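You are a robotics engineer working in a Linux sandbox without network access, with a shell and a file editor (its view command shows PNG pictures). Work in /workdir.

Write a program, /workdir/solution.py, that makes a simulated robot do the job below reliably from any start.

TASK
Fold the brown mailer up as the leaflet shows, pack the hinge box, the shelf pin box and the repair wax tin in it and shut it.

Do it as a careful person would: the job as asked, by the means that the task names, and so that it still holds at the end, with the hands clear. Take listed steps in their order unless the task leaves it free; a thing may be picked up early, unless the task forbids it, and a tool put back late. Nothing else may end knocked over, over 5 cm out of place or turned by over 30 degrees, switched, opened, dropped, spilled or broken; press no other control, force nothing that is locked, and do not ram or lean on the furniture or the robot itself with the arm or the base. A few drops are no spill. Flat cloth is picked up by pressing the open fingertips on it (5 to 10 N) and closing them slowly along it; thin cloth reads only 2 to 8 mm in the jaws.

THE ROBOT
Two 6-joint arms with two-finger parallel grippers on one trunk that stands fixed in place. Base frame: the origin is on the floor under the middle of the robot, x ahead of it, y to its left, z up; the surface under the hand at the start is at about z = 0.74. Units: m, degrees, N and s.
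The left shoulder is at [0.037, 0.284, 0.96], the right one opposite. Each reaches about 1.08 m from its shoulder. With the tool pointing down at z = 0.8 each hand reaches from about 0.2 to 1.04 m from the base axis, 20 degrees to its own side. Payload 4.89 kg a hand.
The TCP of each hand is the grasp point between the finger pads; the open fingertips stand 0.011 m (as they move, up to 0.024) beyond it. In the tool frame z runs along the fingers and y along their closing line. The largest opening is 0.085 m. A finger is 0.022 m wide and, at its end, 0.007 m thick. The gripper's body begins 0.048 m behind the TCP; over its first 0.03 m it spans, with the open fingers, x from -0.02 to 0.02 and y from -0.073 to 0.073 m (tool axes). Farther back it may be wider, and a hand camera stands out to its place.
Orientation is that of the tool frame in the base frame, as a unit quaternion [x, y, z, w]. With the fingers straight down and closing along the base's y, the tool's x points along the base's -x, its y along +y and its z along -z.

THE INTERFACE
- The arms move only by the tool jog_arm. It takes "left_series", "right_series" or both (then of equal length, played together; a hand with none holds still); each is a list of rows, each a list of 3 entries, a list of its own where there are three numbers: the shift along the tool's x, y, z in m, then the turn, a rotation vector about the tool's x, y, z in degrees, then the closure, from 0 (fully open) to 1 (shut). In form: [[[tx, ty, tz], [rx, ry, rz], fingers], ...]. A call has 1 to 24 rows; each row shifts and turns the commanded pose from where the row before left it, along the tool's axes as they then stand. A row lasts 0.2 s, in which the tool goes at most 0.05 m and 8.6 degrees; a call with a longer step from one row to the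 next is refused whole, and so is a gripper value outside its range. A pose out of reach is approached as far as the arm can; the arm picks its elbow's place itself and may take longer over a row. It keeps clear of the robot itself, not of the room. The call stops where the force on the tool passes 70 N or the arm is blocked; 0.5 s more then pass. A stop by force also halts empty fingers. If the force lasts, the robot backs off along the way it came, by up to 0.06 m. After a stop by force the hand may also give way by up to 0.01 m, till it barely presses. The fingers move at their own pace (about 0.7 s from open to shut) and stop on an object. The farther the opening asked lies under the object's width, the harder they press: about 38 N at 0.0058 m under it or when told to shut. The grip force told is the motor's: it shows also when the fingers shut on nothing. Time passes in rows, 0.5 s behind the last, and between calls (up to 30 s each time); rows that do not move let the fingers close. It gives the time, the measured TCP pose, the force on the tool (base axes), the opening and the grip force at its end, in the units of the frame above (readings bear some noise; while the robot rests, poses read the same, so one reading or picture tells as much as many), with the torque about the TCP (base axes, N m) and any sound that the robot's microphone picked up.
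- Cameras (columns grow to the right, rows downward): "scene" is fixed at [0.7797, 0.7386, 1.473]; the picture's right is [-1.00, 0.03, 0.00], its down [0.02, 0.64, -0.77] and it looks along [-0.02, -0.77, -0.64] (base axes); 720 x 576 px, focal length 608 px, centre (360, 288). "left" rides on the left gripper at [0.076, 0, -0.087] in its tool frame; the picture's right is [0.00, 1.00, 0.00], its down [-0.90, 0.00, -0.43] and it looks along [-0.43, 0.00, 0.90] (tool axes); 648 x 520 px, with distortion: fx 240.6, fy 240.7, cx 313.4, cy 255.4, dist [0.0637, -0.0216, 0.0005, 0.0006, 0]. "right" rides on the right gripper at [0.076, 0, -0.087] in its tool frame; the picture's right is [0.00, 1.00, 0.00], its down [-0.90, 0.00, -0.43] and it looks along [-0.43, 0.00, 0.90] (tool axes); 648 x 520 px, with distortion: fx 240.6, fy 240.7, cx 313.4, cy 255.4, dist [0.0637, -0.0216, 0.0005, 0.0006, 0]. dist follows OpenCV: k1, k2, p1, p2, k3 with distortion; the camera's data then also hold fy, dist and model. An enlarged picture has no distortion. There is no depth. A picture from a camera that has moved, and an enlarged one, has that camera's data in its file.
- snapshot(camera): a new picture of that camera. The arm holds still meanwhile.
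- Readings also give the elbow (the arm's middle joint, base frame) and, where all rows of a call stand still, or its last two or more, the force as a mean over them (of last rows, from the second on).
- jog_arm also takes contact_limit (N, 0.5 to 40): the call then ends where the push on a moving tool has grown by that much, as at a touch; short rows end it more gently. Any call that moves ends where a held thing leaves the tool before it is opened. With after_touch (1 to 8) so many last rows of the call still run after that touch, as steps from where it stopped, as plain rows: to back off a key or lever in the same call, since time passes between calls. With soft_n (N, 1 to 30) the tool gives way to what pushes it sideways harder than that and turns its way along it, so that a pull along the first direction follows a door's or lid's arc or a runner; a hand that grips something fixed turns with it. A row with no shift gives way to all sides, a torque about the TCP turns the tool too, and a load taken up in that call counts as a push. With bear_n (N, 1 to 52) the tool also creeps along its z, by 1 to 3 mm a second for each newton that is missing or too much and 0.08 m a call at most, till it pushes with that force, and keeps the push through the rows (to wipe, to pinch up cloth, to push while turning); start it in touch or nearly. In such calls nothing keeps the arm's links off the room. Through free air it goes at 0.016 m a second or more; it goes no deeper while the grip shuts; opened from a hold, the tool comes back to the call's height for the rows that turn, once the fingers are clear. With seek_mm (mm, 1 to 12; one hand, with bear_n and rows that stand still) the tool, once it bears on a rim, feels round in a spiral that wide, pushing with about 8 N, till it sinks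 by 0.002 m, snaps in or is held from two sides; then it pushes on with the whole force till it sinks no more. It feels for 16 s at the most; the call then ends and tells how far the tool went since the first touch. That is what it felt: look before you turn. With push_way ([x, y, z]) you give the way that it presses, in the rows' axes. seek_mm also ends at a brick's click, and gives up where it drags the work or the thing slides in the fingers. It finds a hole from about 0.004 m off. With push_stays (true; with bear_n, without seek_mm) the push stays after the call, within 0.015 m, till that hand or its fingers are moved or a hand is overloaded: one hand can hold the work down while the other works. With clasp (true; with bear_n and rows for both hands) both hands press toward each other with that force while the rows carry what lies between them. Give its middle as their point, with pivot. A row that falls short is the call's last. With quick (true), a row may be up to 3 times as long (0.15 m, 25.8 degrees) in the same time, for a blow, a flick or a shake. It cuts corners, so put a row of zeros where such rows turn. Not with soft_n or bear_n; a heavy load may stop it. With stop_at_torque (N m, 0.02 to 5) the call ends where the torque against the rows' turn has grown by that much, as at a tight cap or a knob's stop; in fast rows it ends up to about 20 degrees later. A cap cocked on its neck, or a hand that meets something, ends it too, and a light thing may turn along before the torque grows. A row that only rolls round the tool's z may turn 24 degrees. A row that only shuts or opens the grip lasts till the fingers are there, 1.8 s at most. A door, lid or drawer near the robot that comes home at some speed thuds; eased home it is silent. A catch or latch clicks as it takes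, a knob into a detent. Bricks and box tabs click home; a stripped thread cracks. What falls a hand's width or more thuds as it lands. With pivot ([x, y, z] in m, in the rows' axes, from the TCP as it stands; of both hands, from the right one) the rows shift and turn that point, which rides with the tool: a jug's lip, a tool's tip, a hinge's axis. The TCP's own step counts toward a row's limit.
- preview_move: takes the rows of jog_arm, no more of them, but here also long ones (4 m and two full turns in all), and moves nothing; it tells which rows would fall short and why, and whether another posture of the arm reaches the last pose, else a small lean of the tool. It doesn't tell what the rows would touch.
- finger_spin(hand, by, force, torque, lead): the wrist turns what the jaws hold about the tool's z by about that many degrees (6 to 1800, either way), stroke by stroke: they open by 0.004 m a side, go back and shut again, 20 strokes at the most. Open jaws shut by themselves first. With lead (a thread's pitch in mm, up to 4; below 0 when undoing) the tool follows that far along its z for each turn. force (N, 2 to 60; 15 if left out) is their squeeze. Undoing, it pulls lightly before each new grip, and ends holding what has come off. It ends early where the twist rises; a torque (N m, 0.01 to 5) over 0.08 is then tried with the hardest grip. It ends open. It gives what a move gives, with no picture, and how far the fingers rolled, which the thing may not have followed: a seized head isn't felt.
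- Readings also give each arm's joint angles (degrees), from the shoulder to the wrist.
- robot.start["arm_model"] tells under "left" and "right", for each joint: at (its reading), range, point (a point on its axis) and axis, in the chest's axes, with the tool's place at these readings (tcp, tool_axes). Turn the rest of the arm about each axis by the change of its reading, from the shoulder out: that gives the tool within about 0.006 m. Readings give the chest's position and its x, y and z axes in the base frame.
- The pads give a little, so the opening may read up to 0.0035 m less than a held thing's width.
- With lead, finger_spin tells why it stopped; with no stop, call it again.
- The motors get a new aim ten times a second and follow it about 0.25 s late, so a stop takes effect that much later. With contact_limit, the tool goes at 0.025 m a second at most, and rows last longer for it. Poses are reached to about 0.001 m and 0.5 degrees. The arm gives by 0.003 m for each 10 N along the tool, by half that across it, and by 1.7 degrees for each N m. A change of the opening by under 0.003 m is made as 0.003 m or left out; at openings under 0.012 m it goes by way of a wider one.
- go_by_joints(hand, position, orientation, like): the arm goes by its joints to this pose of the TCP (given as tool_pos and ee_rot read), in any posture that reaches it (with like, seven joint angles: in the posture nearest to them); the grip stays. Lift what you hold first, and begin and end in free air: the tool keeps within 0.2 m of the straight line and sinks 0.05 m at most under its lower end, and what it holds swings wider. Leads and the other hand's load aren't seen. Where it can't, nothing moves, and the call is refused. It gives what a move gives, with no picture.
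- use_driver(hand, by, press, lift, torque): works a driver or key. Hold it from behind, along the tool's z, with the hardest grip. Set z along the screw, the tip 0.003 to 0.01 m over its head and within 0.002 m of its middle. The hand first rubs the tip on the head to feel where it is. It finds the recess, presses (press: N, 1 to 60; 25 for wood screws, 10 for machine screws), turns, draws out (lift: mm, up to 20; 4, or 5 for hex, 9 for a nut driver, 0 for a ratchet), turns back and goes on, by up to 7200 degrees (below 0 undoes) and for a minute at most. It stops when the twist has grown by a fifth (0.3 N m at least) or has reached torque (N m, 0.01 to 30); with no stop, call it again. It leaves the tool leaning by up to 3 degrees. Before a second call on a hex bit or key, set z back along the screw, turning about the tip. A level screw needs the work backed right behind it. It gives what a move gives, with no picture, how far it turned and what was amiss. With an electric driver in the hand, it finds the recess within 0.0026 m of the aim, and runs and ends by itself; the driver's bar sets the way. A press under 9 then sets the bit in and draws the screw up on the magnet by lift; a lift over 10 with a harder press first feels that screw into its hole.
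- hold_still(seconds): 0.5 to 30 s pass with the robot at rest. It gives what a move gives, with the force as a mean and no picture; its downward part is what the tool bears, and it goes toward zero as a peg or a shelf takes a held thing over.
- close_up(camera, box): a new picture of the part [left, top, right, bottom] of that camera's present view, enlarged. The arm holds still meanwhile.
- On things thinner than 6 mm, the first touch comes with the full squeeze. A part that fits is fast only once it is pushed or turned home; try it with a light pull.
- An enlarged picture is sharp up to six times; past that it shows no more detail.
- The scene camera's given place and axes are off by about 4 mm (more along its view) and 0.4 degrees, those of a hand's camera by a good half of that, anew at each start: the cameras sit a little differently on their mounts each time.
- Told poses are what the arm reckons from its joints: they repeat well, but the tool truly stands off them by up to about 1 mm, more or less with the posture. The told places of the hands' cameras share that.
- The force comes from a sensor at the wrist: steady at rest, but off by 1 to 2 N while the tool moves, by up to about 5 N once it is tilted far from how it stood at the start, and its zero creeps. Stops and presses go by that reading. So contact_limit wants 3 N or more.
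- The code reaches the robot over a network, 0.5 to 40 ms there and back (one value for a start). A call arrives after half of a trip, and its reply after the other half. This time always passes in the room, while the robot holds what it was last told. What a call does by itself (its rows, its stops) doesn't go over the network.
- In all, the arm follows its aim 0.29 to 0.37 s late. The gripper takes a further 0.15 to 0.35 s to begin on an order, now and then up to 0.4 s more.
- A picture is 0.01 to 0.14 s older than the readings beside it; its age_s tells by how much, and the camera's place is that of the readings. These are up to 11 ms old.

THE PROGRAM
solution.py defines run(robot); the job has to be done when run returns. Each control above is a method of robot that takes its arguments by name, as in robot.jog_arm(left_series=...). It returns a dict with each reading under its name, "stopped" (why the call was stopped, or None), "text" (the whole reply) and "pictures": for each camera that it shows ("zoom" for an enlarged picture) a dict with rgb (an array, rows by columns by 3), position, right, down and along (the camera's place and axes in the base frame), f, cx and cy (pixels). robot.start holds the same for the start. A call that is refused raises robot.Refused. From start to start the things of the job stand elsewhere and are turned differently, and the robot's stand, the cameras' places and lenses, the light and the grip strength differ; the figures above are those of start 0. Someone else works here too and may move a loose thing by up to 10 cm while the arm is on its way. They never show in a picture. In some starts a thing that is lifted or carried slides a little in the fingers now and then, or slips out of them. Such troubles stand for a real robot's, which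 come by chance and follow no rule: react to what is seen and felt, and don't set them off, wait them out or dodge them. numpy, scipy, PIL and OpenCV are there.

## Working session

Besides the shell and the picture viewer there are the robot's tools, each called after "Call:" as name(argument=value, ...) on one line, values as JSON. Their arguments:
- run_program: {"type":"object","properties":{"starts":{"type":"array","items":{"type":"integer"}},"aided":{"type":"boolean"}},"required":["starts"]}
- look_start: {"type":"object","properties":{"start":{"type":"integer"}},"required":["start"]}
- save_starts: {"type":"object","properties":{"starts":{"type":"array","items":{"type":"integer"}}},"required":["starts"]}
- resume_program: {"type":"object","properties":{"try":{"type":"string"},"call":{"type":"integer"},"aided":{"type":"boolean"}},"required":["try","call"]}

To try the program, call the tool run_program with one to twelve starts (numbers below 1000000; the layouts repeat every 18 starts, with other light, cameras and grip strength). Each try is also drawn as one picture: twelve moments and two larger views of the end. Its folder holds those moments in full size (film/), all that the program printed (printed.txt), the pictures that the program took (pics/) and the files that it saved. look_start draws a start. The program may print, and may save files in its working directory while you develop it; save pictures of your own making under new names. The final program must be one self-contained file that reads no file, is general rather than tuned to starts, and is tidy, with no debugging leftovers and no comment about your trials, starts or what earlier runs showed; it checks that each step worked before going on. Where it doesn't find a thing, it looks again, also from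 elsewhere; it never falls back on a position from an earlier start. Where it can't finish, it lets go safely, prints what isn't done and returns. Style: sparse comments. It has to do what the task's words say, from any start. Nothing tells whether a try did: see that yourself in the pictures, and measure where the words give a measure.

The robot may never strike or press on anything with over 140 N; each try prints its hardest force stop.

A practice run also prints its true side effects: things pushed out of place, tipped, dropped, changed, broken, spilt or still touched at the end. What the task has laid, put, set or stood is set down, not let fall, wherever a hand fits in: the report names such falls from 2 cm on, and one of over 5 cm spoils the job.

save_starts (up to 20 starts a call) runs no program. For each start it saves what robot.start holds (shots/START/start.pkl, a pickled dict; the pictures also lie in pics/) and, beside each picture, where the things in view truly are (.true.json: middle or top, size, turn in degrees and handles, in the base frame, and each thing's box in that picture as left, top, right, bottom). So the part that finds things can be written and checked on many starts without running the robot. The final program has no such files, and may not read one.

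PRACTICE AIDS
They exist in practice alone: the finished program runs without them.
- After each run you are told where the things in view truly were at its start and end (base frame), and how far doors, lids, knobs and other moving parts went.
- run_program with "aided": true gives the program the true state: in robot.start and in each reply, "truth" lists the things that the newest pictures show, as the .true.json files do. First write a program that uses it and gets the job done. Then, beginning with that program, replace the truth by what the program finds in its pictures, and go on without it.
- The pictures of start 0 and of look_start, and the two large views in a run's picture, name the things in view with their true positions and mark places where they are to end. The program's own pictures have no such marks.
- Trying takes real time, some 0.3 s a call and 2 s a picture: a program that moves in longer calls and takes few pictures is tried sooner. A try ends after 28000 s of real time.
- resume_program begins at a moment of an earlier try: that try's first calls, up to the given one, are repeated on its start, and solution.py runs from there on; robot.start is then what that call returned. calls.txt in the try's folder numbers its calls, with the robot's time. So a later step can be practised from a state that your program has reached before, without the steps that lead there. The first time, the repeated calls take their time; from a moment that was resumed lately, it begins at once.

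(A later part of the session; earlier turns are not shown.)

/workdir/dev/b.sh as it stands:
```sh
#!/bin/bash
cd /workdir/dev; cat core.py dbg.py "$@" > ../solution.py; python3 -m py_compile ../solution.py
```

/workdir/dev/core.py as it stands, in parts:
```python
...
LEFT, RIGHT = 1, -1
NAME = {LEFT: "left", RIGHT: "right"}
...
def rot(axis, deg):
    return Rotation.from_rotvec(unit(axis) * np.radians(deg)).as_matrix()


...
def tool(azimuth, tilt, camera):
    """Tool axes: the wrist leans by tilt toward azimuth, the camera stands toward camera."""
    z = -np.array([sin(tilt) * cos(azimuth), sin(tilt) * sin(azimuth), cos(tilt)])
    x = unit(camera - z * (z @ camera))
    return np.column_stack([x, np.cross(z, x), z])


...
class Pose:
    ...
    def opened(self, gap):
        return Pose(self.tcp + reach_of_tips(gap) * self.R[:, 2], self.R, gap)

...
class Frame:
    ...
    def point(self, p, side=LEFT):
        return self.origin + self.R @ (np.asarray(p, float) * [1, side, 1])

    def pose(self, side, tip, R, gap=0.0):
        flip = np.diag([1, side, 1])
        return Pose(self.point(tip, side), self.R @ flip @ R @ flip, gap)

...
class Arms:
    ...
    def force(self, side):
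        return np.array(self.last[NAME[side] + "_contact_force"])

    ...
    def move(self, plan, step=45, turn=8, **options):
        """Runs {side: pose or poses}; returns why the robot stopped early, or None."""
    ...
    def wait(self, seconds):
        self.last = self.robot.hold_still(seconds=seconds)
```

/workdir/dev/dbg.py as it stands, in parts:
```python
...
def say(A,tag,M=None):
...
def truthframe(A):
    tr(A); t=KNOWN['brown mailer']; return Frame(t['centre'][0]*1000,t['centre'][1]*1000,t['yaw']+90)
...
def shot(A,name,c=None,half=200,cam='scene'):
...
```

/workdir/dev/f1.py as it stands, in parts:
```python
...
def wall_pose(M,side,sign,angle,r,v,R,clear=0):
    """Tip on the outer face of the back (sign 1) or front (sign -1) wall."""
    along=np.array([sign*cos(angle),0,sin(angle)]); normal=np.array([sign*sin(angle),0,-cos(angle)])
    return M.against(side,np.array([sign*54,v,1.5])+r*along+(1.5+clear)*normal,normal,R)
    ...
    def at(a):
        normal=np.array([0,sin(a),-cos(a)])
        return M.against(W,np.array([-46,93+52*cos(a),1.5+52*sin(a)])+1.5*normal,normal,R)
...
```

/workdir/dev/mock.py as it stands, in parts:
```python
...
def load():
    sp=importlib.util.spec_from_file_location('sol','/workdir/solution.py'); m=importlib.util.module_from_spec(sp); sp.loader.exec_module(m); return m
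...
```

```bash
cd /workdir; cat dev/mont.py; ls runs/019_start0; ls start0 start0/pics; cat dev/kin.py
```

```text
import sys,glob,os
from PIL import Image,ImageDraw
d=sorted(glob.glob('/workdir/runs/*'),key=os.path.getmtime)[-1]
a=sys.argv[1:]
if a and a[0].startswith('runs/'): d='/workdir/'+a.pop(0)
cols=3; sc=1.0
while a and a[0][0]=='-':
    o=a.pop(0)
    if o[1]=='c': cols=int(o[2:])
    if o[1]=='s': sc=float(o[2:])
fs=[f for p in (a or ['*']) for f in sorted(glob.glob(f'{d}/{p}.png')) if not f.endswith('film.png')]
w,h=int(648*sc),int(520*sc)
cols=min(cols,len(fs))
W=Image.new('RGB',(w*cols,h*((len(fs)+cols-1)//cols)))
for i,f in enumerate(fs):
    m=Image.open(f).convert('RGB'); m.thumbnail((w,h)); ImageDraw.Draw(m).text((4,4),os.path.basename(f),fill=(255,255,0)); W.paste(m,((i%cols)*w,(i//cols)*h))
W.save('/tmp/m.png'); print(d,len(fs))
a1.json
a1.png
a2.json
a2.png
a3.json
a3.png
a4.json
a4.png
b1.json
b1.png
b2.json
b2.png
c00.json
c00.png
c02.json
c02.png
c20.json
c20.png
c22.json
c22.png
calls.txt
d0.json
d0.png
d2.json
d2.png
e.json
e.png
f0.json
f0.png
f1.json
f1.png
film
film.png
g0.json
g0.png
g1.json
g1.png
g2.json
g2.png
g3.json
g3.png
g4.json
g4.png
g5.json
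g5.png
g6.json
g6.png
g7.json
g7.png
pics
printed.txt
solution.py
start0:
pics

start0/pics:
000_left.json
000_left.png
000_right.json
000_right.png
000_scene.json
000_scene.png
import numpy as np, pickle
from scipy.spatial.transform import Rotation as Rot
from PIL import Image, ImageDraw
AM=pickle.load(open('/workdir/shots/0/start.pkl','rb'))['arm_model']
J=[0,1,3,4,5,6]
class Kin:
    def __init__(s,h):
        m=AM[h]; s.at=np.array(m['at'])[J]; s.rng=np.array(m['range'])[J]
        s.pt=np.array(m['point'])[J]+[0,0,0.96]; s.ax=np.array(m['axis'])[J]; s.ax/=np.linalg.norm(s.ax,axis=1)[:,None]
        s.tcp=np.array(m['tcp'])+[0,0,0.96]; s.R0=Rot.from_matrix(np.array(m['tool_axes']).T).as_matrix(); s.q=s.at.copy()
    def fk(s,q):
        R=np.eye(3); t=np.zeros(3); P=[];A=[]
        for i in range(6):
            p=R@s.pt[i]+t; a=R@s.ax[i]; P.append(p);A.append(a)
            Q=Rot.from_rotvec(a*np.radians(q[i]-s.at[i])).as_matrix(); R=Q@R; t=Q@(t-p)+p
        return R@s.tcp+t,R@s.R0,np.array(P),np.array(A)
    def ik(s,p,R,it=40):
        q=s.q.copy()
        for _ in range(it):
            x,Q,P,A=s.fk(q); e=np.r_[p-x,0.3*Rot.from_matrix(R@Q.T).as_rotvec()]
            if np.linalg.norm(e)<2e-5: break
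            Jm=np.vstack([np.cross(A,x-P).T,0.3*A.T]); d=np.degrees(Jm.T@np.linalg.solve(Jm@Jm.T+1e-5*np.eye(6),e))
            q=np.clip(q+d*min(1,15/np.abs(d).max()),s.rng[:,0],s.rng[:,1])
        s.q=q; return np.linalg.norm(e)
    def capsules(s):
        x,R,P,A=s.fk(s.q); z=R[:,2]; wc=x-0.242*z
        a1=(P[4]-P[3]); a1/=np.linalg.norm(a1); a2=(wc-P[4]); a2/=np.linalg.norm(a2)
        return {'upper':(P[1]+(P[1]-P[0])*0,P[2]+ (P[1]-P[0])*0+(P[4]-P[3]),0.058),'fore':(P[2],P[3],0.042),'w1':(P[3]-0.015*a1,P[4],0.042),'w2':(P[4]-0.02*a2,wc,0.042),'w3':(wc-0.02*z,x-0.11*z,0.042)}
def ext(w): return 11+(np.sqrt(57.15**2-(w/2-4.9)**2)-43.0)*13/13.9
def gripper_boxes(g):
    """hexahedra in the tool frame, mm, origin at TCP"""
    w=85*(1-g); a=w/2; e=ext(w); out=[]
    def seg(z0,y0,z1,y1,x0,x1,sg):
        return np.array([[sx*x,sg*y,z] for z,ys,x in((z0,y0,x0),(z1,y1,x1)) for sx in(-1,1) for y in ys])
    ko=np.interp(a,[0,42.5],[61,69]); kz=np.interp(a,[0,42.5],[-64,-86])
    for sg in(-1,1):
        out.append(seg(e,(a,a+7),e-18,(a,a+8),11,11,sg))
        out.append(seg(e-18,(a,a+8),e-38,(a,a+17),11,12,sg))
        out.append(seg(e-38,(a+2,a+17),e-50,(a+2,a+32),15,19.5,sg))
        out.append(seg(e-50,(a+2,a+32),kz,(10,ko),19.5,19.5,sg))
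        out.append(seg(kz,(10,ko),-95,(10,45),19.5,19.5,sg))
    def box(lo,hi): return np.array([[x,y,z] for z in(hi[2],lo[2]) for x in(lo[0],hi[0]) for y in(lo[1],hi[1])])
    out.append(box((-20,-30,-78),(20,30,-48))); out.append(box((-33,-37,-125),(33,37,-78)))
    c=box((-14,-22,-28),(14,22,2))@Rot.from_rotvec([0,-np.radians(25.5),0]).as_matrix().T+[76,0,-87]; out.append(c)
    out.append(box((35,-6,-128),(75,6,-108))); out.append(box((-58,-20,-150),(-33,20,-105)))
    return out
def hexpts(H,n=5):
    t=np.linspace(0,1,n); a,b,c=[m.ravel() for m in np.meshgrid(t,t,t)]; keep=(a%1==0)|(b%1==0)|(c%1==0); a,b,c=a[keep],b[keep],c[keep]
    W=np.stack([(a if i&4 else 1-a)*(b if i&2 else 1-b)*(c if i&1 else 1-c) for i in range(8)],1); return W@H
_c={}
def gripper_pts(g):
    k=round(g,2)
    if k not in _c:
        L=[hexpts(H,7) for H in gripper_boxes(k)]; _c[k]=(np.vstack(L),np.concatenate([[i]*len(l) for i,l in enumerate(L)]))
    return _c[k]
def rot(axis,deg): return Rot.from_rotvec(np.asarray(axis,float)*np.radians(deg)).as_matrix()
def panels():
    P={'base':(None,None,None,[(-54,-93),(54,-93),(54,93),(-54,93)]),
       'F':('base',(-54,0),(0,1,0),[(-54,-90),(-121,-90),(-121,90),(-54,90)]),
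       'B':('base',(54,0),(0,-1,0),[(54,-90),(121,-90),(121,90),(54,90)]),
       'lid':('B',(121,0),(0,-1,0),[(121,-82),(226,-82),(226,82),(121,82)]),
       'T':('lid',(226,0),(0,-1,0),[(226,-77),(270,-77),(282,-71),(286,-60),(286,60),(282,71),(270,77),(226,77)])}
    for n,s in(('L',1),('R',-1)):
        ax=(s,0,0); f=lambda L:[(u,s*v) for u,v in L]
        P[n+'o']=('base',(0,s*93),ax,f([(-55.5,93),(-55.5,160),(55.5,160),(55.5,93)]))
        P[n+'t']=(n+'o',(0,s*160),ax,f([(-52,160),(-52,167),(52,167),(52,160)]))
        P[n+'i']=(n+'t',(0,s*167),ax,f([(-52,167),(-48.5,231),(48.5,231),(52,167)]))
        ear=[(56,90),(56,135),(59,138),(105,138),(118,116),(120,90)]
        P[n+'be']=('B',(0,s*90),ax,f(ear)); P[n+'fe']=('F',(0,s*90),ax,f([(-u,v) for u,v in ear]))
        P[n+'w']=('lid',(0,s*82),ax,f([(122,82),(131,104),(146,122),(165,138),(197,138),(218,82)]))
    return P
PAN=panels()
def mailer(ang):
    T={}
    for n,(par,h,ax,poly) in PAN.items():
        if par is None: T[n]=(np.eye(3),np.zeros(3)); continue
        R,t=T[par]; Q=rot(ax,ang.get(n,0)); h=np.array([*h,1.5]); T[n]=(R@Q,R@(h-Q@h)+t)
    return T
def panel_dist(n,T,X):
    R,t=T[n]; L=(X-t)@R; poly=np.array(PAN[n][3],float); q=L[:,:2]
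    d=np.full(len(X),1e9); sg=[]
    for a,b in zip(poly,np.roll(poly,-1,0)):
        e=b-a; k=np.clip((q-a)@e/(e@e),0,1); d=np.minimum(d,np.linalg.norm(q-a-k[:,None]*e,axis=1)); sg.append(e[0]*(q-a)[:,1]-e[1]*(q-a)[:,0]>0)
    sg=np.array(sg); d[sg.all(0)|(~sg).all(0)]=0
    return np.hypot(d,np.maximum(np.abs(L[:,2]-1.5)-1.5,0))
def segdist(a,b,X):
    e=b-a; k=np.clip((X-a)@e/(e@e),0,1); return np.linalg.norm(X-a-k[:,None]*e,axis=1)
def render(items,name,views=((200,25),(270,5),(180,89)),c=(0,0,80),sc=1.0,S=(620,560)):
    W=Image.new('RGB',(S[0]*len(views),S[1]),'white')
    for i,(az,el) in enumerate(views):
        im=Image.new('RGB',S,'white'); D=ImageDraw.Draw(im); az,el=np.radians([az,el])
        v=np.array([np.cos(az)*np.cos(el),np.sin(az)*np.cos(el),np.sin(el)]); r=np.array([-np.sin(az),np.cos(az),0]); u=np.cross(v,r)
        for poly,col in sorted(items,key=lambda x:x[0].mean(0)@v+(-1e3 if x[0][:,2].max()<3.1 else 0)):
            n=np.cross(poly[1]-poly[0],poly[2]-poly[0]); n=n/(np.linalg.norm(n)+1e-9); k=0.65+0.35*abs(n@np.array([.3,.5,.8]))
            D.polygon([(S[0]/2+sc*(p-c)@r,S[1]/2-sc*(p-c)@u) for p in poly],fill=tuple(int(x*k) for x in col),outline=(40,40,40))
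        W.paste(im,(S[0]*i,0))
    W.save(name)
FACES=[(0,1,3,2),(4,5,7,6),(0,1,5,4),(2,3,7,6),(0,2,6,4),(1,3,7,5)]
def scene_items(ang,hands,kins,c):
    it=[];T=mailer(ang)
    for n in PAN: it.append((np.array([[*p,1.5] for p in PAN[n][3]])@T[n][0].T+T[n][1],(215,170,110)))
    for h,(p,R,g) in hands.items():
        col=(110,150,230) if h=='left' else (120,210,130)
        for H in gripper_boxes(g):
            X=H@R.T+(p-c)*1000
            it+=[(X[list(f)],col) for f in FACES]
        for k,(a,b,r) in kins[h].capsules().items():
            if k=='upper': continue
            a,b=(a-c)*1000,(b-c)*1000; e=(b-a)/np.linalg.norm(b-a); a=a-e*(r*700 if k!='fore' else 0); x=np.cross(e,[.3,.5,.81]); x/=np.linalg.norm(x); y=np.cross(e,x)
            ring=np.array([r*1000*(x*np.cos(t)+y*np.sin(t)) for t in np.linspace(0,2*np.pi,9)])
            it+=[(np.array([a+ring[i],a+ring[i+1],b+ring[i+1],b+ring[i]]),col) for i in range(8)]+[(a+ring[:8],col),(b+ring[:8],col)]
    return it
def clearance(ang,hands,kins,c):
    """min distances in mm: hand bodies (not the pads) to panels, table and the other hand"""
    from scipy.spatial import cKDTree
    T=mailer(ang); out={}; pts={}
    for h,(p,R,g) in hands.items():
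        X,idx=gripper_pts(g); X=X@R.T+(p-c)*1000; pts[h]=X; pad=np.isin(idx,(0,5))
        for n in PAN:
            d=panel_dist(n,T,X); out[h[0],n,'body']=d[~pad].min(); out[h[0],n,'pad']=d[pad].min()
        out[h[0],'table','body']=X[~pad,2].min()
        caps=kins[h].capsules()
        out[h[0],'table','arm']=min((min(a[2],b[2])-r-0.74)*1000 for k,(a,b,r) in caps.items())
        PP=np.vstack([np.array([[*q,1.5] for q in PAN[n][3]])@T[n][0].T+T[n][1] for n in PAN])/1000+c
        out[h[0],'card','arm']=min((segdist(a,b,PP).min()-r)*1000 for k,(a,b,r) in caps.items())
        out[h[0],'self','fore']=(segdist(*caps['fore'][:2],X/1000+c).min()-0.042)*1000
    if len(hands)==2:
        d=cKDTree(pts['left']).query(pts['right'])[0].min()
        for h,o in(('left','right'),('right','left')):
            for a,b,r in kins[h].capsules().values():
                d=min(d,(segdist(a,b,pts[o]/1000+c).min()-r)*1000)
                for a2,b2,r2 in kins[o].capsules().values(): d=min(d,(segdist(a,b,np.linspace(a2,b2,12)).min()-r-r2)*1000)
        out['both','hands','']=d
    return out
```

View /workdir/runs/019_start0/g6.png

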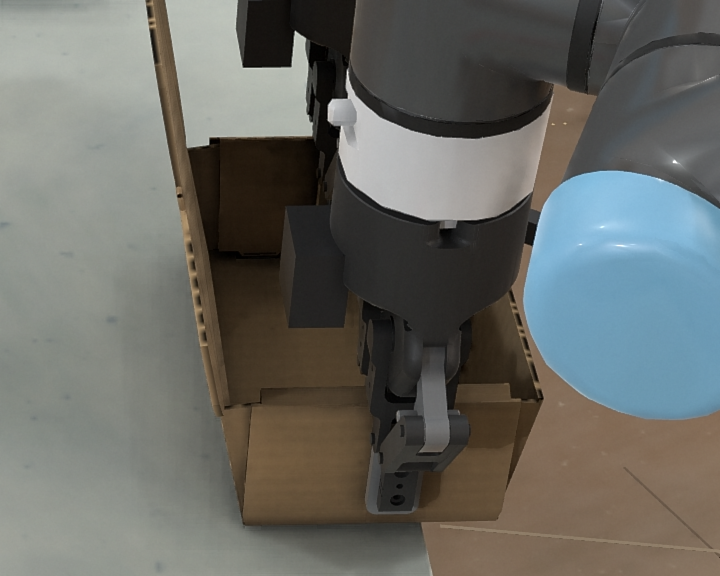

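```bash
cd /workdir/dev; cat > x1.py <<'EOF'
def run(robot):
    A=Arms(robot); M=truthframe(A); say(A,'start')
    R=rot(Y,-22)@tool(90,0,-X)
    A.move({s:[M.pose(s,(25,89.5,30),R,12)] for s in NAME},step=10,turn=5); shot(A,'h0',M.point((0,0,60)),160)
    for w in (20,17,15,13,11,9):
        A.move({s:[M.pose(s,(25,89.5,w),R,12)]*2 for s in NAME},step=2); say(A,'w%d'%w)
        if max(A.force(s)[2] for s in NAME)>25: break
    print(A.last['text'][-400:])
    shot(A,'h1',M.point((0,0,60)),160)
    A.move({s:[A.at[s].opened(30)]*4 for s in NAME}); shot(A,'h2',M.point((0,0,60)),160)
EOF
./b.sh x1.py; cat mock.py
```

```text
import sys,pickle,importlib.util,numpy as np
from scipy.spatial.transform import Rotation as Rot
from scipy.spatial import cKDTree
from kin import *
class Mock:
    mock=1
    class Refused(Exception): pass
    def __init__(s,c,edge,start=0,verbose=True):
        d=pickle.load(open(f'/workdir/shots/{start}/start.pkl','rb')); s.k={h:Kin(h) for h in('left','right')}; s.c=list(c); s.edge=edge
        s.p={h:np.array(d[h+'_tool_pos'],float) for h in s.k}; s.R={h:Rot.from_quat(d[h+'_ee_rot']).as_matrix() for h in s.k}; s.g={h:0. for h in s.k}
        for h in s.k: s.k[h].ik(s.p[h],s.R[h],200)
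        s.n=0; s.rows=0; s.start=s.reply(); s.reset(); s.log=[]; s.verbose=verbose
    def reset(s): s.w=dict(ik=0,hands=999,table=999,fore=999,lim=999,dq=0,trunk=999,elbow=0); s.at={}
    def reply(s):
        r=dict(stopped=None,text='',pictures={},t=s.rows*.2,truth=[dict(name='brown mailer',centre=[s.c[0]/1000,s.c[1]/1000,0.741],yaw=s.c[2]-90,tilt=0)])
        for h in s.k: r.update({h+'_tool_pos':s.p[h],h+'_ee_rot':Rot.from_matrix(s.R[h]).as_quat(),h+'_contact_force':np.zeros(3),h+'_moment':np.zeros(3),h+'_width':0.085*(1-s.g[h]),h+'_grip_force':0,h+'_joint angles':np.insert(s.k[h].q,2,0)})
        return r
    def upd(s,k,v,lo,note=''):
        if (v<s.w[k]) if lo else (v>s.w[k]): s.w[k]=v; s.at[k]='%d%s'%(s.n,note)
    def check(s):
        pts={};caps={}
        for h,k in s.k.items():
            X,idx=gripper_pts(round(s.g[h],1)); X=X@s.R[h].T/1000+s.p[h]; pts[h]=X; caps[h]=k.capsules(); B=X[~np.isin(idx,(0,5,1,6))]
            dist=lambda P:np.hypot(np.maximum(s.edge/1000-P[:,0],0),np.maximum(P[:,2]-0.74,0))
            s.upd('table',dist(B).min()*1000,1,h[0])
            for n,(a,b,r) in caps[h].items(): s.upd('table',(dist(np.linspace(a,b,6)).min()-r)*1000,1,h[0]+n)
            s.upd('fore',(segdist(*caps[h]['fore'][:2],X).min()-0.042)*1000,1,h[0])
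            Q=np.vstack([np.linspace(a,b,4) for n,(a,b,r) in caps[h].items() if n!='upper']); s.upd('trunk',np.hypot(np.maximum(Q[:,0]-0.16,0),np.maximum(Q[:,2]-0.8,0)).min()*1000,1,h[0]); s.upd('elbow',k.q[2],0,h[0])
            m=np.minimum(k.q-k.rng[:,0],k.rng[:,1]-k.q); s.upd('lim',m.min(),1,h[0]+'j%d'%m.argmin())
        s.upd('hands',cKDTree(pts['left']).query(pts['right'][::3])[0].min()*1000,1,'gg')
        for h,o in(('left','right'),('right','left')):
            for n,(a,b,r) in caps[h].items():
                s.upd('hands',(segdist(a,b,pts[o]).min()-r)*1000,1,h[0]+n+'-g')
                if h=='left':
                    for n2,(a2,b2,r2) in caps[o].items(): s.upd('hands',(segdist(a,b,np.linspace(a2,b2,10)).min()-r-r2)*1000,1,n+'-'+n2)
    def jog_arm(s,left_series=None,right_series=None,**kw):
        s.n+=1; S={h:w for h,w in(('left',left_series),('right',right_series)) if w}
        N=len(next(iter(S.values()))); assert N<=24
        for i in range(N):
            s.rows+=1
            for h,w in S.items():
                t,r,g=w[i]; assert np.linalg.norm(t)<=0.05 and (np.linalg.norm(r)<=8.6),(t,r)
                s.p[h]=s.p[h]+s.R[h]@t; s.R[h]=s.R[h]@Rot.from_rotvec(np.radians(r)).as_matrix(); s.g[h]=g
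                q=s.k[h].q.copy(); s.upd('ik',s.k[h].ik(s.p[h],s.R[h])*1000,0,h[0]); s.upd('dq',np.abs(s.k[h].q-q).max(),0,h[0])
            if i%2==1 or i==N-1: s.check()
        return s.reply()
    def hold_still(s,seconds): s.n+=1; return s.reply()
    def mark(s,name):
        w=s.w; bad=w['ik']>1 or w['hands']<15 or w['table']<8 or w['fore']<10 or w['lim']<2 or w['dq']>25 or w['trunk']<58 or w['elbow']>146
        if s.verbose or bad: sys.stderr.write(('BAD ' if bad else '    ')+'%-12s'%name+' '.join('%s %.0f(%s)'%(k,v,s.at.get(k,'')) for k,v in w.items())+'\n')
        s.log.append((name,{h:(s.p[h].copy(),s.R[h].copy(),s.g[h],s.k[h].q.copy()) for h in s.k})); s.reset()
def load():
    sp=importlib.util.spec_from_file_location('sol','/workdir/solution.py'); m=importlib.util.module_from_spec(sp); sp.loader.exec_module(m); return m
def draw(R,name,ang,out='/tmp/m.png',**kw):
    st=dict(R.log)[name]
    for h in R.k: R.k[h].q=st[h][3]
    hands={h:st[h][:3] for h in R.k}; c=np.array([R.c[0]/1000,R.c[1]/1000,0.74])
    cl=clearance(ang,hands,R.k,c); print(name,{k:round(v) for k,v in cl.items() if v<10})
    if out: render(scene_items(ang,hands,R.k,c),out,**kw)
if __name__=='__main__':
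    import io,contextlib
    m=load(); m.say=lambda *a,**k:None
    for edge,y in ([(583,-69)] if len(sys.argv)<2 else [(575,-40),(635,-40),(635,1),(575,130),(635,130)]):
        sys.stderr.write('--- edge %d y %d\n'%(edge,y)); m.EDGE=edge
        R=Mock((edge+30,y,0),edge,verbose=len(sys.argv)<2); m.run(R); R.mark('end'); sys.stderr.write('calls %d rows %d\n'%(R.n,R.rows))
```

Call:
resume_program(try="runs/019_start0", call=113, aided=true)

```text
start 0: the program ran to its end; ended at 264 s after 11 calls; force stops 0; side effects: spares right roll is still touched; spares right inner is still touched; spares left roll is still touched; spares left inner is still touched; picture: runs/020_start0/film.png
truly, at the start (base frame, m): brown mailer middle [0.694, -0.069, 0.741], turned -90.0 degrees; hinge box middle [0.736, -0.416, 0.749], turned -179.0 degrees; brown mailer inside top [0.698, -0.069, 0.743], turned -90.0 degrees; shelf pin box middle [0.815, -0.347, 0.748], turned -83.0 degrees; repair wax tin middle [0.722, 0.277, 0.748], turned -57.0 degrees; brown mailer left inner wall middle [0.695, 0.131, 0.741], turned to 0.0 degrees (shut 90.0, open 0.0); brown mailer left wall top middle [0.695, 0.095, 0.741], turned to 0.0 degrees (shut 90.0, open 0.0); brown mailer left outer wall middle [0.695, 0.058, 0.741], turned to -0.0 degrees (shut 90.0, open 0.0); brown mailer left front ear middle [0.608, 0.045, 0.741], turned to -0.0 degrees (shut 90.0, open 0.0); brown mailer left back ear middle [0.781, 0.045, 0.741], turned to 0.0 degrees (shut 90.0, open 0.0); brown mailer front wall middle [0.607, -0.069, 0.741], turned to -0.0 degrees (shut 90.0, open 0.0); brown mailer right inner wall middle [0.694, -0.269, 0.741], turned to 0.0 degrees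 (shut 90.0, open 0.0); brown mailer left lid wing middle [0.868, 0.038, 0.741], turned to 0.0 degrees (shut 90.0, open 0.0); brown mailer right wall top middle [0.694, -0.233, 0.741], turned to 0.0 degrees (shut 90.0, open 0.0); brown mailer back wall middle [0.782, -0.069, 0.741], turned to -0.0 degrees (shut 90.0, open 0.0); brown mailer right outer wall middle [0.694, -0.196, 0.741], turned to -0.0 degrees (shut 90.0, open 0.0)
truly, at the end (base frame, m): brown mailer middle [0.639, -0.068, 0.741], turned -90.0 degrees; hinge box middle [0.736, -0.416, 0.749], turned -179.0 degrees; brown mailer inside top [0.643, -0.068, 0.743], turned -90.0 degrees; shelf pin box middle [0.815, -0.347, 0.748], turned -83.0 degrees; repair wax tin middle [0.722, 0.277, 0.748], turned -57.0 degrees; brown mailer right outer wall middle [0.639, -0.161, 0.775], turned to 90.4 degrees (shut 90.0, open 0.0); brown mailer left outer wall middle [0.639, 0.025, 0.775], turned to 90.3 degrees (shut 90.0, open 0.0); brown mailer left inner wall middle [0.639, 0.013, 0.78], turned to 115.7 degrees (shut 90.0, open 0.0); brown mailer right inner wall middle [0.639, -0.15, 0.78], turned to 115.8 degrees (shut 90.0, open 0.0); brown mailer right front ear middle [0.604, -0.158, 0.777], turned to 90.0 degrees (shut 90.0, open 0.0); brown mailer left front ear middle [0.604, 0.022, 0.777], turned to 89.9 degrees (shut 90.0, open 0.0); brown mailer left wall top middle [0.639, 0.022, 0.811], turned to 53.3 degrees (shut 90.0, open 0.0); brown mailer right wall top middle [0.639, -0.158, 0.811], turned to 54.1 degrees (shut 90.0, open 0.0); brown mailer left back ear middle [0.675, 0.022, 0.777], turned to 90.3 degrees (shut 90.0, open 0.0); brown mailer right back ear middle [0.675, -0.158, 0.777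], turned to 90.6 degrees (shut 90.0, open 0.0); brown mailer front wall middle [0.58, -0.068, 0.774], turned to 80.8 degrees (shut 90.0, open 0.0)
truly, parts that move: brown mailer left inner wall turns from 90 (shut) to 0 (open) degrees: 0 at the start, 0 to 123 on the way, 115.7 at the end; brown mailer left wall top turns from 90 (shut) to 0 (open) degrees: 0 at the start, -0.2 to 67.8 on the way, 53.3 at the end; brown mailer left outer wall turns from 90 (shut) to 0 (open) degrees: -0 at the start, -0 to 92.7 on the way, 90.3 at the end; brown mailer left front ear turns from 90 (shut) to 0 (open) degrees: -0 at the start, -21.6 to 156.4 on the way, 89.9 at the end; brown mailer left back ear turns from 90 (shut) to 0 (open) degrees: 0 at the start, -13.5 to 151 on the way, 90.3 at the end; brown mailer front wall turns from 90 (shut) to 0 (open) degrees: -0 at the start, -1.5 to 144.3 on the way, 80.8 at the end; brown mailer right inner wall turns from 90 (shut) to 0 (open) degrees: 0 at the start, 0 to 121.8 on the way, 115.8 at the end; brown mailer left lid wing turns from 90 (shut) to 0 (open) degrees: 0 at the start, 0 to 0 on the way, 0 at the end
start: M(607,-68,0) y0 t0 F=81 Lbe=90 Lfe=90 Li=122 Lo=90 Lt=56 Rbe=90 Rfe=90 Ri=122 Ro=90 Rt=55 | lF[ 1 -1  4]w10.9 rF[0 2 4]w11.5
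[h0]: M(642,-68,18) y0 t19 F=81 Lbe=90 Lfe=90 Li=123 Lo=90 Lt=53 Rbe=90 Rfe=90 Ri=122 Ro=90 Rt=55 | lF[ 0 -5  1]w12.4 rF[-1  4  2]w11.2
   ! left stopped in row 5 (left hand): the held thing left the tool; the commanded pose is now the measured one 1.8
   ! right stopped in row 5 (left hand): the held thing left the tool; the commanded pose is now the measured one 1.6
w20: M(640,-68,3) y0 t3 F=81 Lbe=90 Lfe=90 Li=122 Lo=90 Lt=53 Rbe=90 Rfe=90 Ri=121 Ro=90 Rt=56 | lF[ 0 -1  0]w13.3 rF[0 0 1]w11.2
w17: M(640,-67,2) y0 t2 F=81 Lbe=90 Lfe=90 Li=122 Lo=90 Lt=55 Rbe=90 Rfe=90 Ri=121 Ro=90 Rt=56 | lF[-1 -2  0]w12.4 rF[0 1 2]w11.2
w15: M(639,-68,0) y0 t0 F=81 Lbe=90 Lfe=90 Li=121 Lo=90 Lt=56 Rbe=90 Rfe=90 Ri=121 Ro=90 Rt=57 | lF[-1 -2  4]w12.1 rF[-1  1  4]w10.9
w13: M(639,-68,0) y0 t0 F=81 Lbe=90 Lfe=90 Li=120 Lo=90 Lt=57 Rbe=90 Rfe=90 Ri=121 Ro=90 Rt=58 | lF[-1 -3  5]w11.2 rF[-1  0  6]w10.5
   ! left stopped in row 2 (left hand): the held thing left the tool; the commanded pose is now the measured one 1.8
   ! right stopped in row 2 (left hand): the held thing left the tool; the commanded pose is now the measured one 2.5
w11: M(639,-68,0) y0 t0 F=81 Lbe=90 Lfe=90 Li=120 Lo=90 Lt=57 Rbe=90 Rfe=90 Ri=120 Ro=90 Rt=58 | lF[-1 -2  1]w11.5 rF[-1  0  1]w9.9
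w9: M(639,-68,0) y0 t0 F=81 Lbe=90 Lfe=90 Li=120 Lo=90 Lt=58 Rbe=90 Rfe=90 Ri=120 Ro=90 Rt=59 | lF[-1 -2  3]w11.2 rF[0 0 5]w9.9
05, -0.01, -0.01]
right_width: 0.0099
right_grip_force: 2.7
right_joint angles: [14.7, 35.3, 0.0, 116.5, 173.2, 95.5, 13.6]
right_elbow: [0.2961, -0.351, 1.307]
left joints allow a turn about the tool's z of: [200.0, -150.0]
right joints allow a turn about the tool's z of: [160.0, -180.0]
chest position: [-0.0002, -0.0, 0.9599]
chest axes: [[1.0, 0.0, 0.0001], [0.0, 1.0, 0.0], [-0.0001, 0.0, 1.0]]
[h1]: M(639,-68,0) y0 t0 F=81 Lbe=90 Lfe=90 Li=120 Lo=90 Lt=58 Rbe=90 Rfe=90 Ri=120 Ro=90 Rt=59 | lF[-1 -2  3]w11.2 rF[0 0 5]w9.9
[h2]: M(639,-68,0) y0 t0 F=81 Lbe=90 Lfe=90 Li=116 Lo=90 Lt=53 Rbe=91 Rfe=90 Ri=116 Ro=90 Rt=54 | lF[-1  0  3]w30.4 rF[ 1 -1  4]w29.5
```

```bash
cd /workdir/dev; python3 mont.py -c2 'h*'
```

```text
/workdir/runs/020_start0 3
```

View /tmp/m.png

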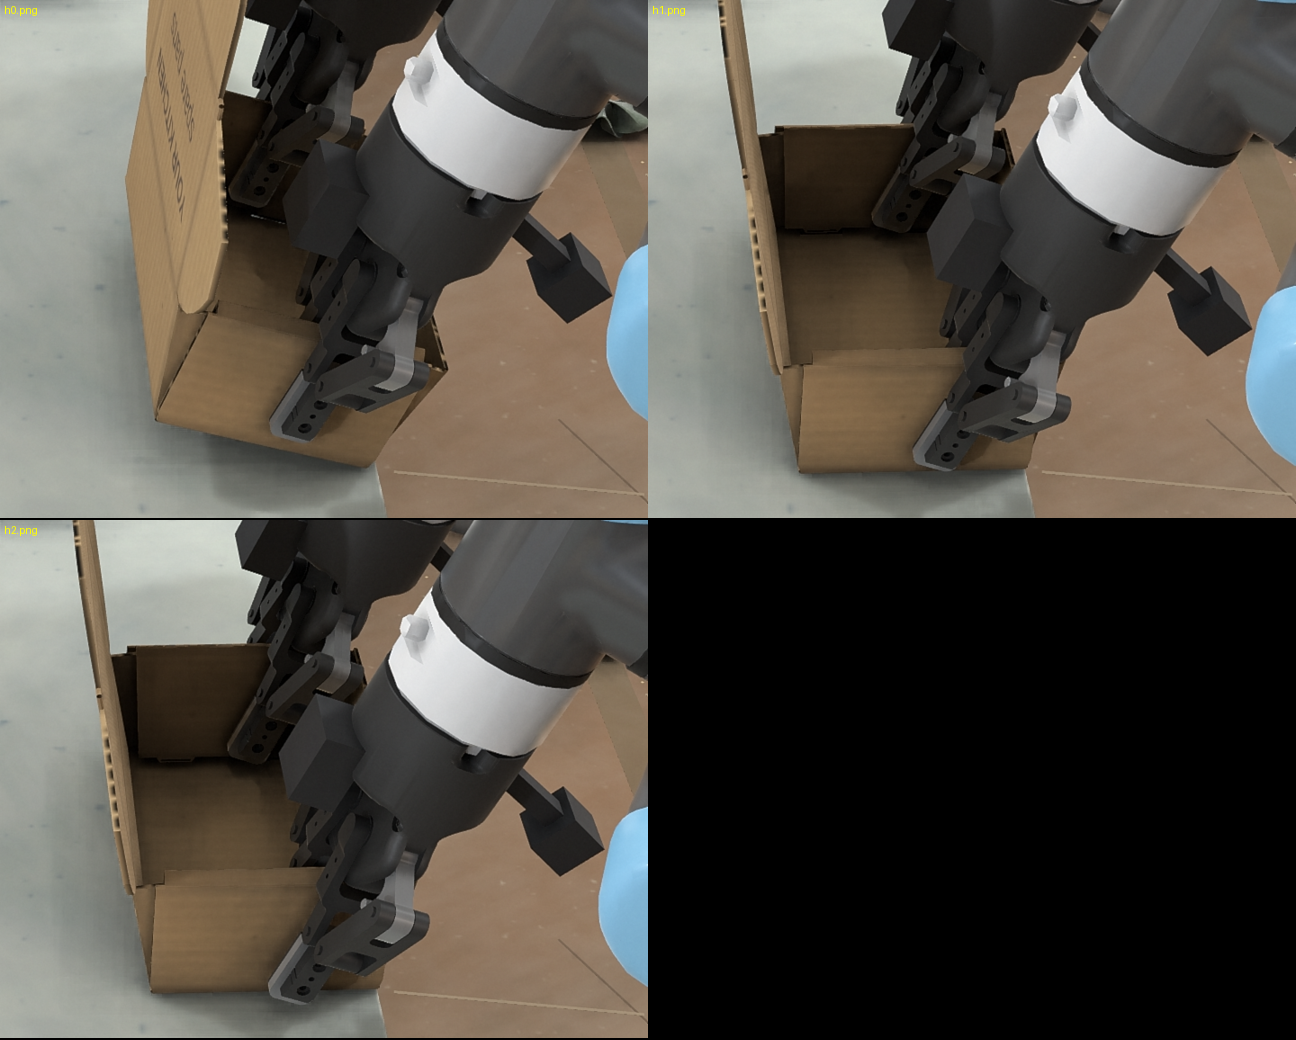

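```bash
cd /workdir; head -45 runs/019_start0/calls.txt | tr '\n' ';'; python3 - <<'EOF'
import json
t=json.load(open('/workdir/shots/0/pics/000_scene.true.json')) if False else None
import glob
f=glob.glob('/workdir/shots/0/**/*true.json',recursive=True); print(f)
d=json.load(open(f[0])); 
for x in (d if isinstance(d,list) else d.get('things',d)): print({k:v for k,v in x.items() if k in('name','size','centre')})
EOF
```

```text
1 2.7 s jog_arm;2 3.9 s jog_arm;3 6.7 s jog_arm;4 7.8 s jog_arm;5 9.3 s jog_arm;6 10.4 s jog_arm;7 11.4 s jog_arm;8 12.7 s jog_arm;9 14.1 s jog_arm;10 15.2 s jog_arm;11 16.1 s jog_arm;12 17.2 s jog_arm;13 21.4 s jog_arm;14 23.2 s jog_arm;15 24.4 s jog_arm;16 24.4 s close_up;17 26.8 s jog_arm;18 28.6 s jog_arm;19 31.4 s jog_arm;20 34.4 s jog_arm;21 34.4 s close_up;22 37.9 s jog_arm;23 39.3 s jog_arm;24 40.5 s jog_arm;25 41.7 s jog_arm;26 41.7 s close_up;27 62.6 s hold_still;28 64.2 s jog_arm;29 69.4 s jog_arm;30 71.4 s jog_arm;31 71.4 s close_up;32 76.8 s jog_arm;33 78.6 s jog_arm;34 82.6 s jog_arm;35 84.0 s jog_arm;36 84.0 s close_up;37 104.8 s hold_still;38 108.9 s jog_arm;39 111.3 s jog_arm;40 111.3 s close_up;41 113.6 s jog_arm;42 115.4 s jog_arm;43 118.3 s jog_arm;44 120.7 s jog_arm;45 122.5 s jog_arm;['/workdir/shots/0/pics/000_scene.true.json', '/workdir/shots/0/pics/000_right.true.json', '/workdir/shots/0/pics/000_left.true.json']
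{'name': 'brown mailer', 'centre': [0.694, -0.069, 0.741], 'size': [0.186, 0.108, 0.003]}
{'name': 'hinge box', 'centre': [0.736, -0.416, 0.749], 'size': [0.085, 0.042, 0.019]}
{'name': 'brown mailer inside', 'size': [0.142, 0.081]}
{'name': 'shelf pin box', 'centre': [0.815, -0.347, 0.748], 'size': [0.06, 0.038, 0.017]}
{'name': 'repair wax tin', 'centre': [0.722, 0.277, 0.748], 'size': [0.049, 0.049, 0.017]}
{'name': 'brown mailer left inner wall', 'centre': [0.695, 0.131, 0.741]}
{'name': 'brown mailer left wall top', 'centre': [0.695, 0.095, 0.741]}
{'name': 'brown mailer left outer wall', 'centre': [0.695, 0.058, 0.741]}
{'name': 'brown mailer left front ear', 'centre': [0.608, 0.045, 0.741]}
{'name': 'brown mailer left back ear', 'centre': [0.781, 0.045, 0.741]}
{'name': 'brown mailer front wall', 'centre': [0.607, -0.069, 0.741]}
{'name': 'brown mailer right inner wall', 'centre': [0.694, -0.269, 0.741]}
{'name': 'brown mailer left lid wing', 'centre': [0.868, 0.038, 0.741]}
{'name': 'brown mailer right wall top', 'centre': [0.694, -0.233, 0.741]}
{'name': 'brown mailer back wall', 'centre': [0.782, -0.069, 0.741]}
{'name': 'brown mailer right outer wall', 'centre': [0.694, -0.196, 0.741]}
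```

```bash
cd /workdir/dev; sed -n '/^def wall_pose/,/^def back_wall/p' f1.py | head -4 > /tmp/wp.py; cat > x1.py <<'EOF'
def run(robot):
    A=Arms(robot); M=truthframe(A); say(A,'start'); P=LEFT; R=tool(150,45,-Z)
    A.at[P]=wall_pose(M,P,-1,147,55,40,R)
    def rel():
        A.move({P:[wall_pose(M,P,-1,a,55,40,R) for a in range(140,60,-10)]},step=20); say(A,'released'); A.wait(5); say(A,'5s')
    for top in (153,159,165):
        A.move({P:[wall_pose(M,P,-1,a,55,40,R) for a in range(top-6,top+1,3)]},step=3); say(A,str(top)); M=truthframe(A)
        if np.linalg.norm(A.force(P))>55: break
        A.wait(8); say(A,'8s'); rel()
        A.move({P:[wall_pose(M,P,-1,a,55,40,R) for a in range(80,141,10)]},step=20)
    rel(); shot(A,'h',M.point((0,0,60)),200)
EOF
./b.sh /tmp/wp.py x1.py
```

```text
(no output)
```

Call:
resume_program(try="runs/019_start0", call=36, aided=true)

```text
start 0: the program ran to its end; ended at 153 s after 18 calls; force stops 0; side effects: spares is still touched; picture: runs/021_start0/film.png
truly, at the start (base frame, m): brown mailer middle [0.694, -0.069, 0.741], turned -90.0 degrees; hinge box middle [0.736, -0.416, 0.749], turned -179.0 degrees; brown mailer inside top [0.698, -0.069, 0.743], turned -90.0 degrees; shelf pin box middle [0.815, -0.347, 0.748], turned -83.0 degrees; repair wax tin middle [0.722, 0.277, 0.748], turned -57.0 degrees; brown mailer left inner wall middle [0.695, 0.131, 0.741], turned to 0.0 degrees (shut 90.0, open 0.0); brown mailer left wall top middle [0.695, 0.095, 0.741], turned to 0.0 degrees (shut 90.0, open 0.0); brown mailer left outer wall middle [0.695, 0.058, 0.741], turned to -0.0 degrees (shut 90.0, open 0.0); brown mailer left front ear middle [0.608, 0.045, 0.741], turned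 to -0.0 degrees (shut 90.0, open 0.0); brown mailer left back ear middle [0.781, 0.045, 0.741], turned to 0.0 degrees (shut 90.0, open 0.0); brown mailer front wall middle [0.607, -0.069, 0.741], turned to -0.0 degrees (shut 90.0, open 0.0); brown mailer right inner wall middle [0.694, -0.269, 0.741], turned to 0.0 degrees (shut 90.0, open 0.0); brown mailer left lid wing middle [0.868, 0.038, 0.741], turned to 0.0 degrees (shut 90.0, open 0.0); brown mailer right wall top middle [0.694, -0.233, 0.741], turned to 0.0 degrees (shut 90.0, open 0.0); brown mailer back wall middle [0.782, -0.069, 0.741], turned to -0.0 degrees (shut 90.0, open 0.0); brown mailer right outer wall middle [0.694, -0.196, 0.741], turned to -0.0 degrees (shut 90.0, open 0.0)
truly, at the end (base frame, m): brown mailer middle [0.625, -0.069, 0.741], turned -94.0 degrees; hinge box middle [0.736, -0.416, 0.749], turned -179.0 degrees; brown mailer inside top [0.629, -0.069, 0.743], turned -94.0 degrees; shelf pin box middle [0.815, -0.347, 0.748], turned -83.0 degrees; repair wax tin middle [0.722, 0.277, 0.748], turned -57.0 degrees; brown mailer right back ear middle [0.677, -0.186, 0.773], turned to -1.2 degrees (shut 90.0, open 0.0); brown mailer right outer wall middle [0.617, -0.195, 0.742], turned to 0.4 degrees (shut 90.0, open 0.0); brown mailer front wall middle [0.574, -0.065, 0.775], turned to 94.6 degrees (shut 90.0, open 0.0); brown mailer left front ear middle [0.567, 0.044, 0.775], turned to -38.7 degrees (shut 90.0, open 0.0); brown mailer right wall top middle [0.614, -0.232, 0.742], turned to -0.0 degrees (shut 90.0, open 0.0); brown mailer back wall middle [0.684, -0.073, 0.775], turned to 81.6 degrees (shut 90.0, open 0.0); brown mailer right front ear middle [0.552, -0.172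, 0.775], turned to -38.7 degrees (shut 90.0, open 0.0); brown mailer right lid wing middle [0.688, -0.18, 0.86], turned to 1.4 degrees (shut 90.0, open 0.0); brown mailer right inner wall middle [0.611, -0.268, 0.742], turned to 0.0 degrees (shut 90.0, open 0.0); brown mailer lid middle [0.696, -0.074, 0.86], turned to 0.4 degrees (shut 90.0, open 0.0); brown mailer left outer wall middle [0.634, 0.058, 0.742], turned to 0.1 degrees (shut 90.0, open 0.0)
truly, parts that move: brown mailer left inner wall turns from 90 (shut) to 0 (open) degrees: 0 at the start, 0 to 0 on the way, 0 at the end; brown mailer left wall top turns from 90 (shut) to 0 (open) degrees: 0 at the start, 0 to 0 on the way, -0 at the end; brown mailer left outer wall turns from 90 (shut) to 0 (open) degrees: -0 at the start, -0 to 0.1 on the way, 0.1 at the end; brown mailer left front ear turns from 90 (shut) to 0 (open) degrees: -0 at the start, -69.2 to -0 on the way, -38.7 at the end; brown mailer left back ear turns from 90 (shut) to 0 (open) degrees: 0 at the start, -13.5 to 0 on the way, -1.2 at the end; brown mailer front wall turns from 90 (shut) to 0 (open) degrees: -0 at the start, -1.5 to 158.4 on the way, 94.6 at the end; brown mailer right inner wall turns from 90 (shut) to 0 (open) degrees: 0 at the start, 0 to 0.1 on the way, 0 at the end; brown mailer left lid wing turns from 90 (shut) to 0 (open) degrees: 0 at the start, 0 to 0 on the way, 0 at the end
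start: M(622,-69,0) y-2 t0 B=82 F=143 Lfe=-16 Rfe=-16 Rw=2 | lF[-13   1  13] rF[ 1  0 31]
153: M(623,-69,0) y-2 t0 B=82 F=147 Lfe=-26 Rfe=-26 Rw=2 | lF[-14   2  16] rF[ 2  1 30]
8s: M(623,-69,0) y-3 t0 B=82 F=151 Lfe=-45 Rfe=-45 Rw=2 | lF[-8  1 11] rF[ 2  0 30]
   ! left None 12.9
released: M(623,-69,0) y-3 t0 B=82 F=89 Lfe=-21 Rfe=-21 Rw=2 | lF[-1 -1  0] rF[ 0  0 32]
5s: M(623,-69,0) y-3 t0 B=82 F=89 Lfe=-21 Rfe=-21 Rw=2 | lF[-1 -1  0] rF[ 0  0 32]
159: M(624,-69,0) y-3 t0 B=82 F=150 Lfe=-40 Rfe=-40 Rw=2 | lF[-9 -1  9] rF[ 2  0 31]
8s: M(624,-69,0) y-3 t0 B=82 F=151 Lfe=-46 Rfe=-46 Rw=2 | lF[-6 -1  7] rF[ 2  0 31]
released: M(625,-69,0) y-3 t0 B=82 F=90 Lfe=-24 Rfe=-24 Rw=2 | lF[ 0 -2 -1] rF[ 1  0 32]
5s: M(625,-69,0) y-3 t0 B=82 F=90 Lfe=-24 Rfe=-24 Rw=2 | lF[ 0 -1 -1] rF[ 1  0 32]
165: M(625,-69,0) y-4 t0 B=82 F=156 Lfe=-61 Rfe=-61 | lF[-8  0 11] rF[ 2  0 31]
8s: M(625,-69,0) y-4 t0 B=82 F=158 Lfe=-69 Rfe=-69 | lF[-7  0  8] rF[ 2 -1 31]
released: M(625,-69,0) y-4 t0 B=82 F=95 Lfe=-39 Rfe=-39 | lF[-1 -1  0] rF[ 2 -1 32]
5s: M(625,-69,0) y-4 t0 B=82 F=95 Lfe=-39 Rfe=-39 | lF[ 0 -1  0] rF[ 1  0 32]
released: M(625,-69,0) y-4 t0 B=82 F=95 Lfe=-39 Rfe=-39 | lF[-1 -2  0] rF[ 2  0 31]
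5s: M(625,-69,0) y-4 t0 B=82 F=95 Lfe=-39 Rfe=-39 | lF[-1 -2  1] rF[ 1  0 32]
[h]: M(625,-69,0) y-4 t0 B=82 F=95 Lfe=-39 Rfe=-39 | lF[-1 -2  1] rF[ 1  0 32]
```

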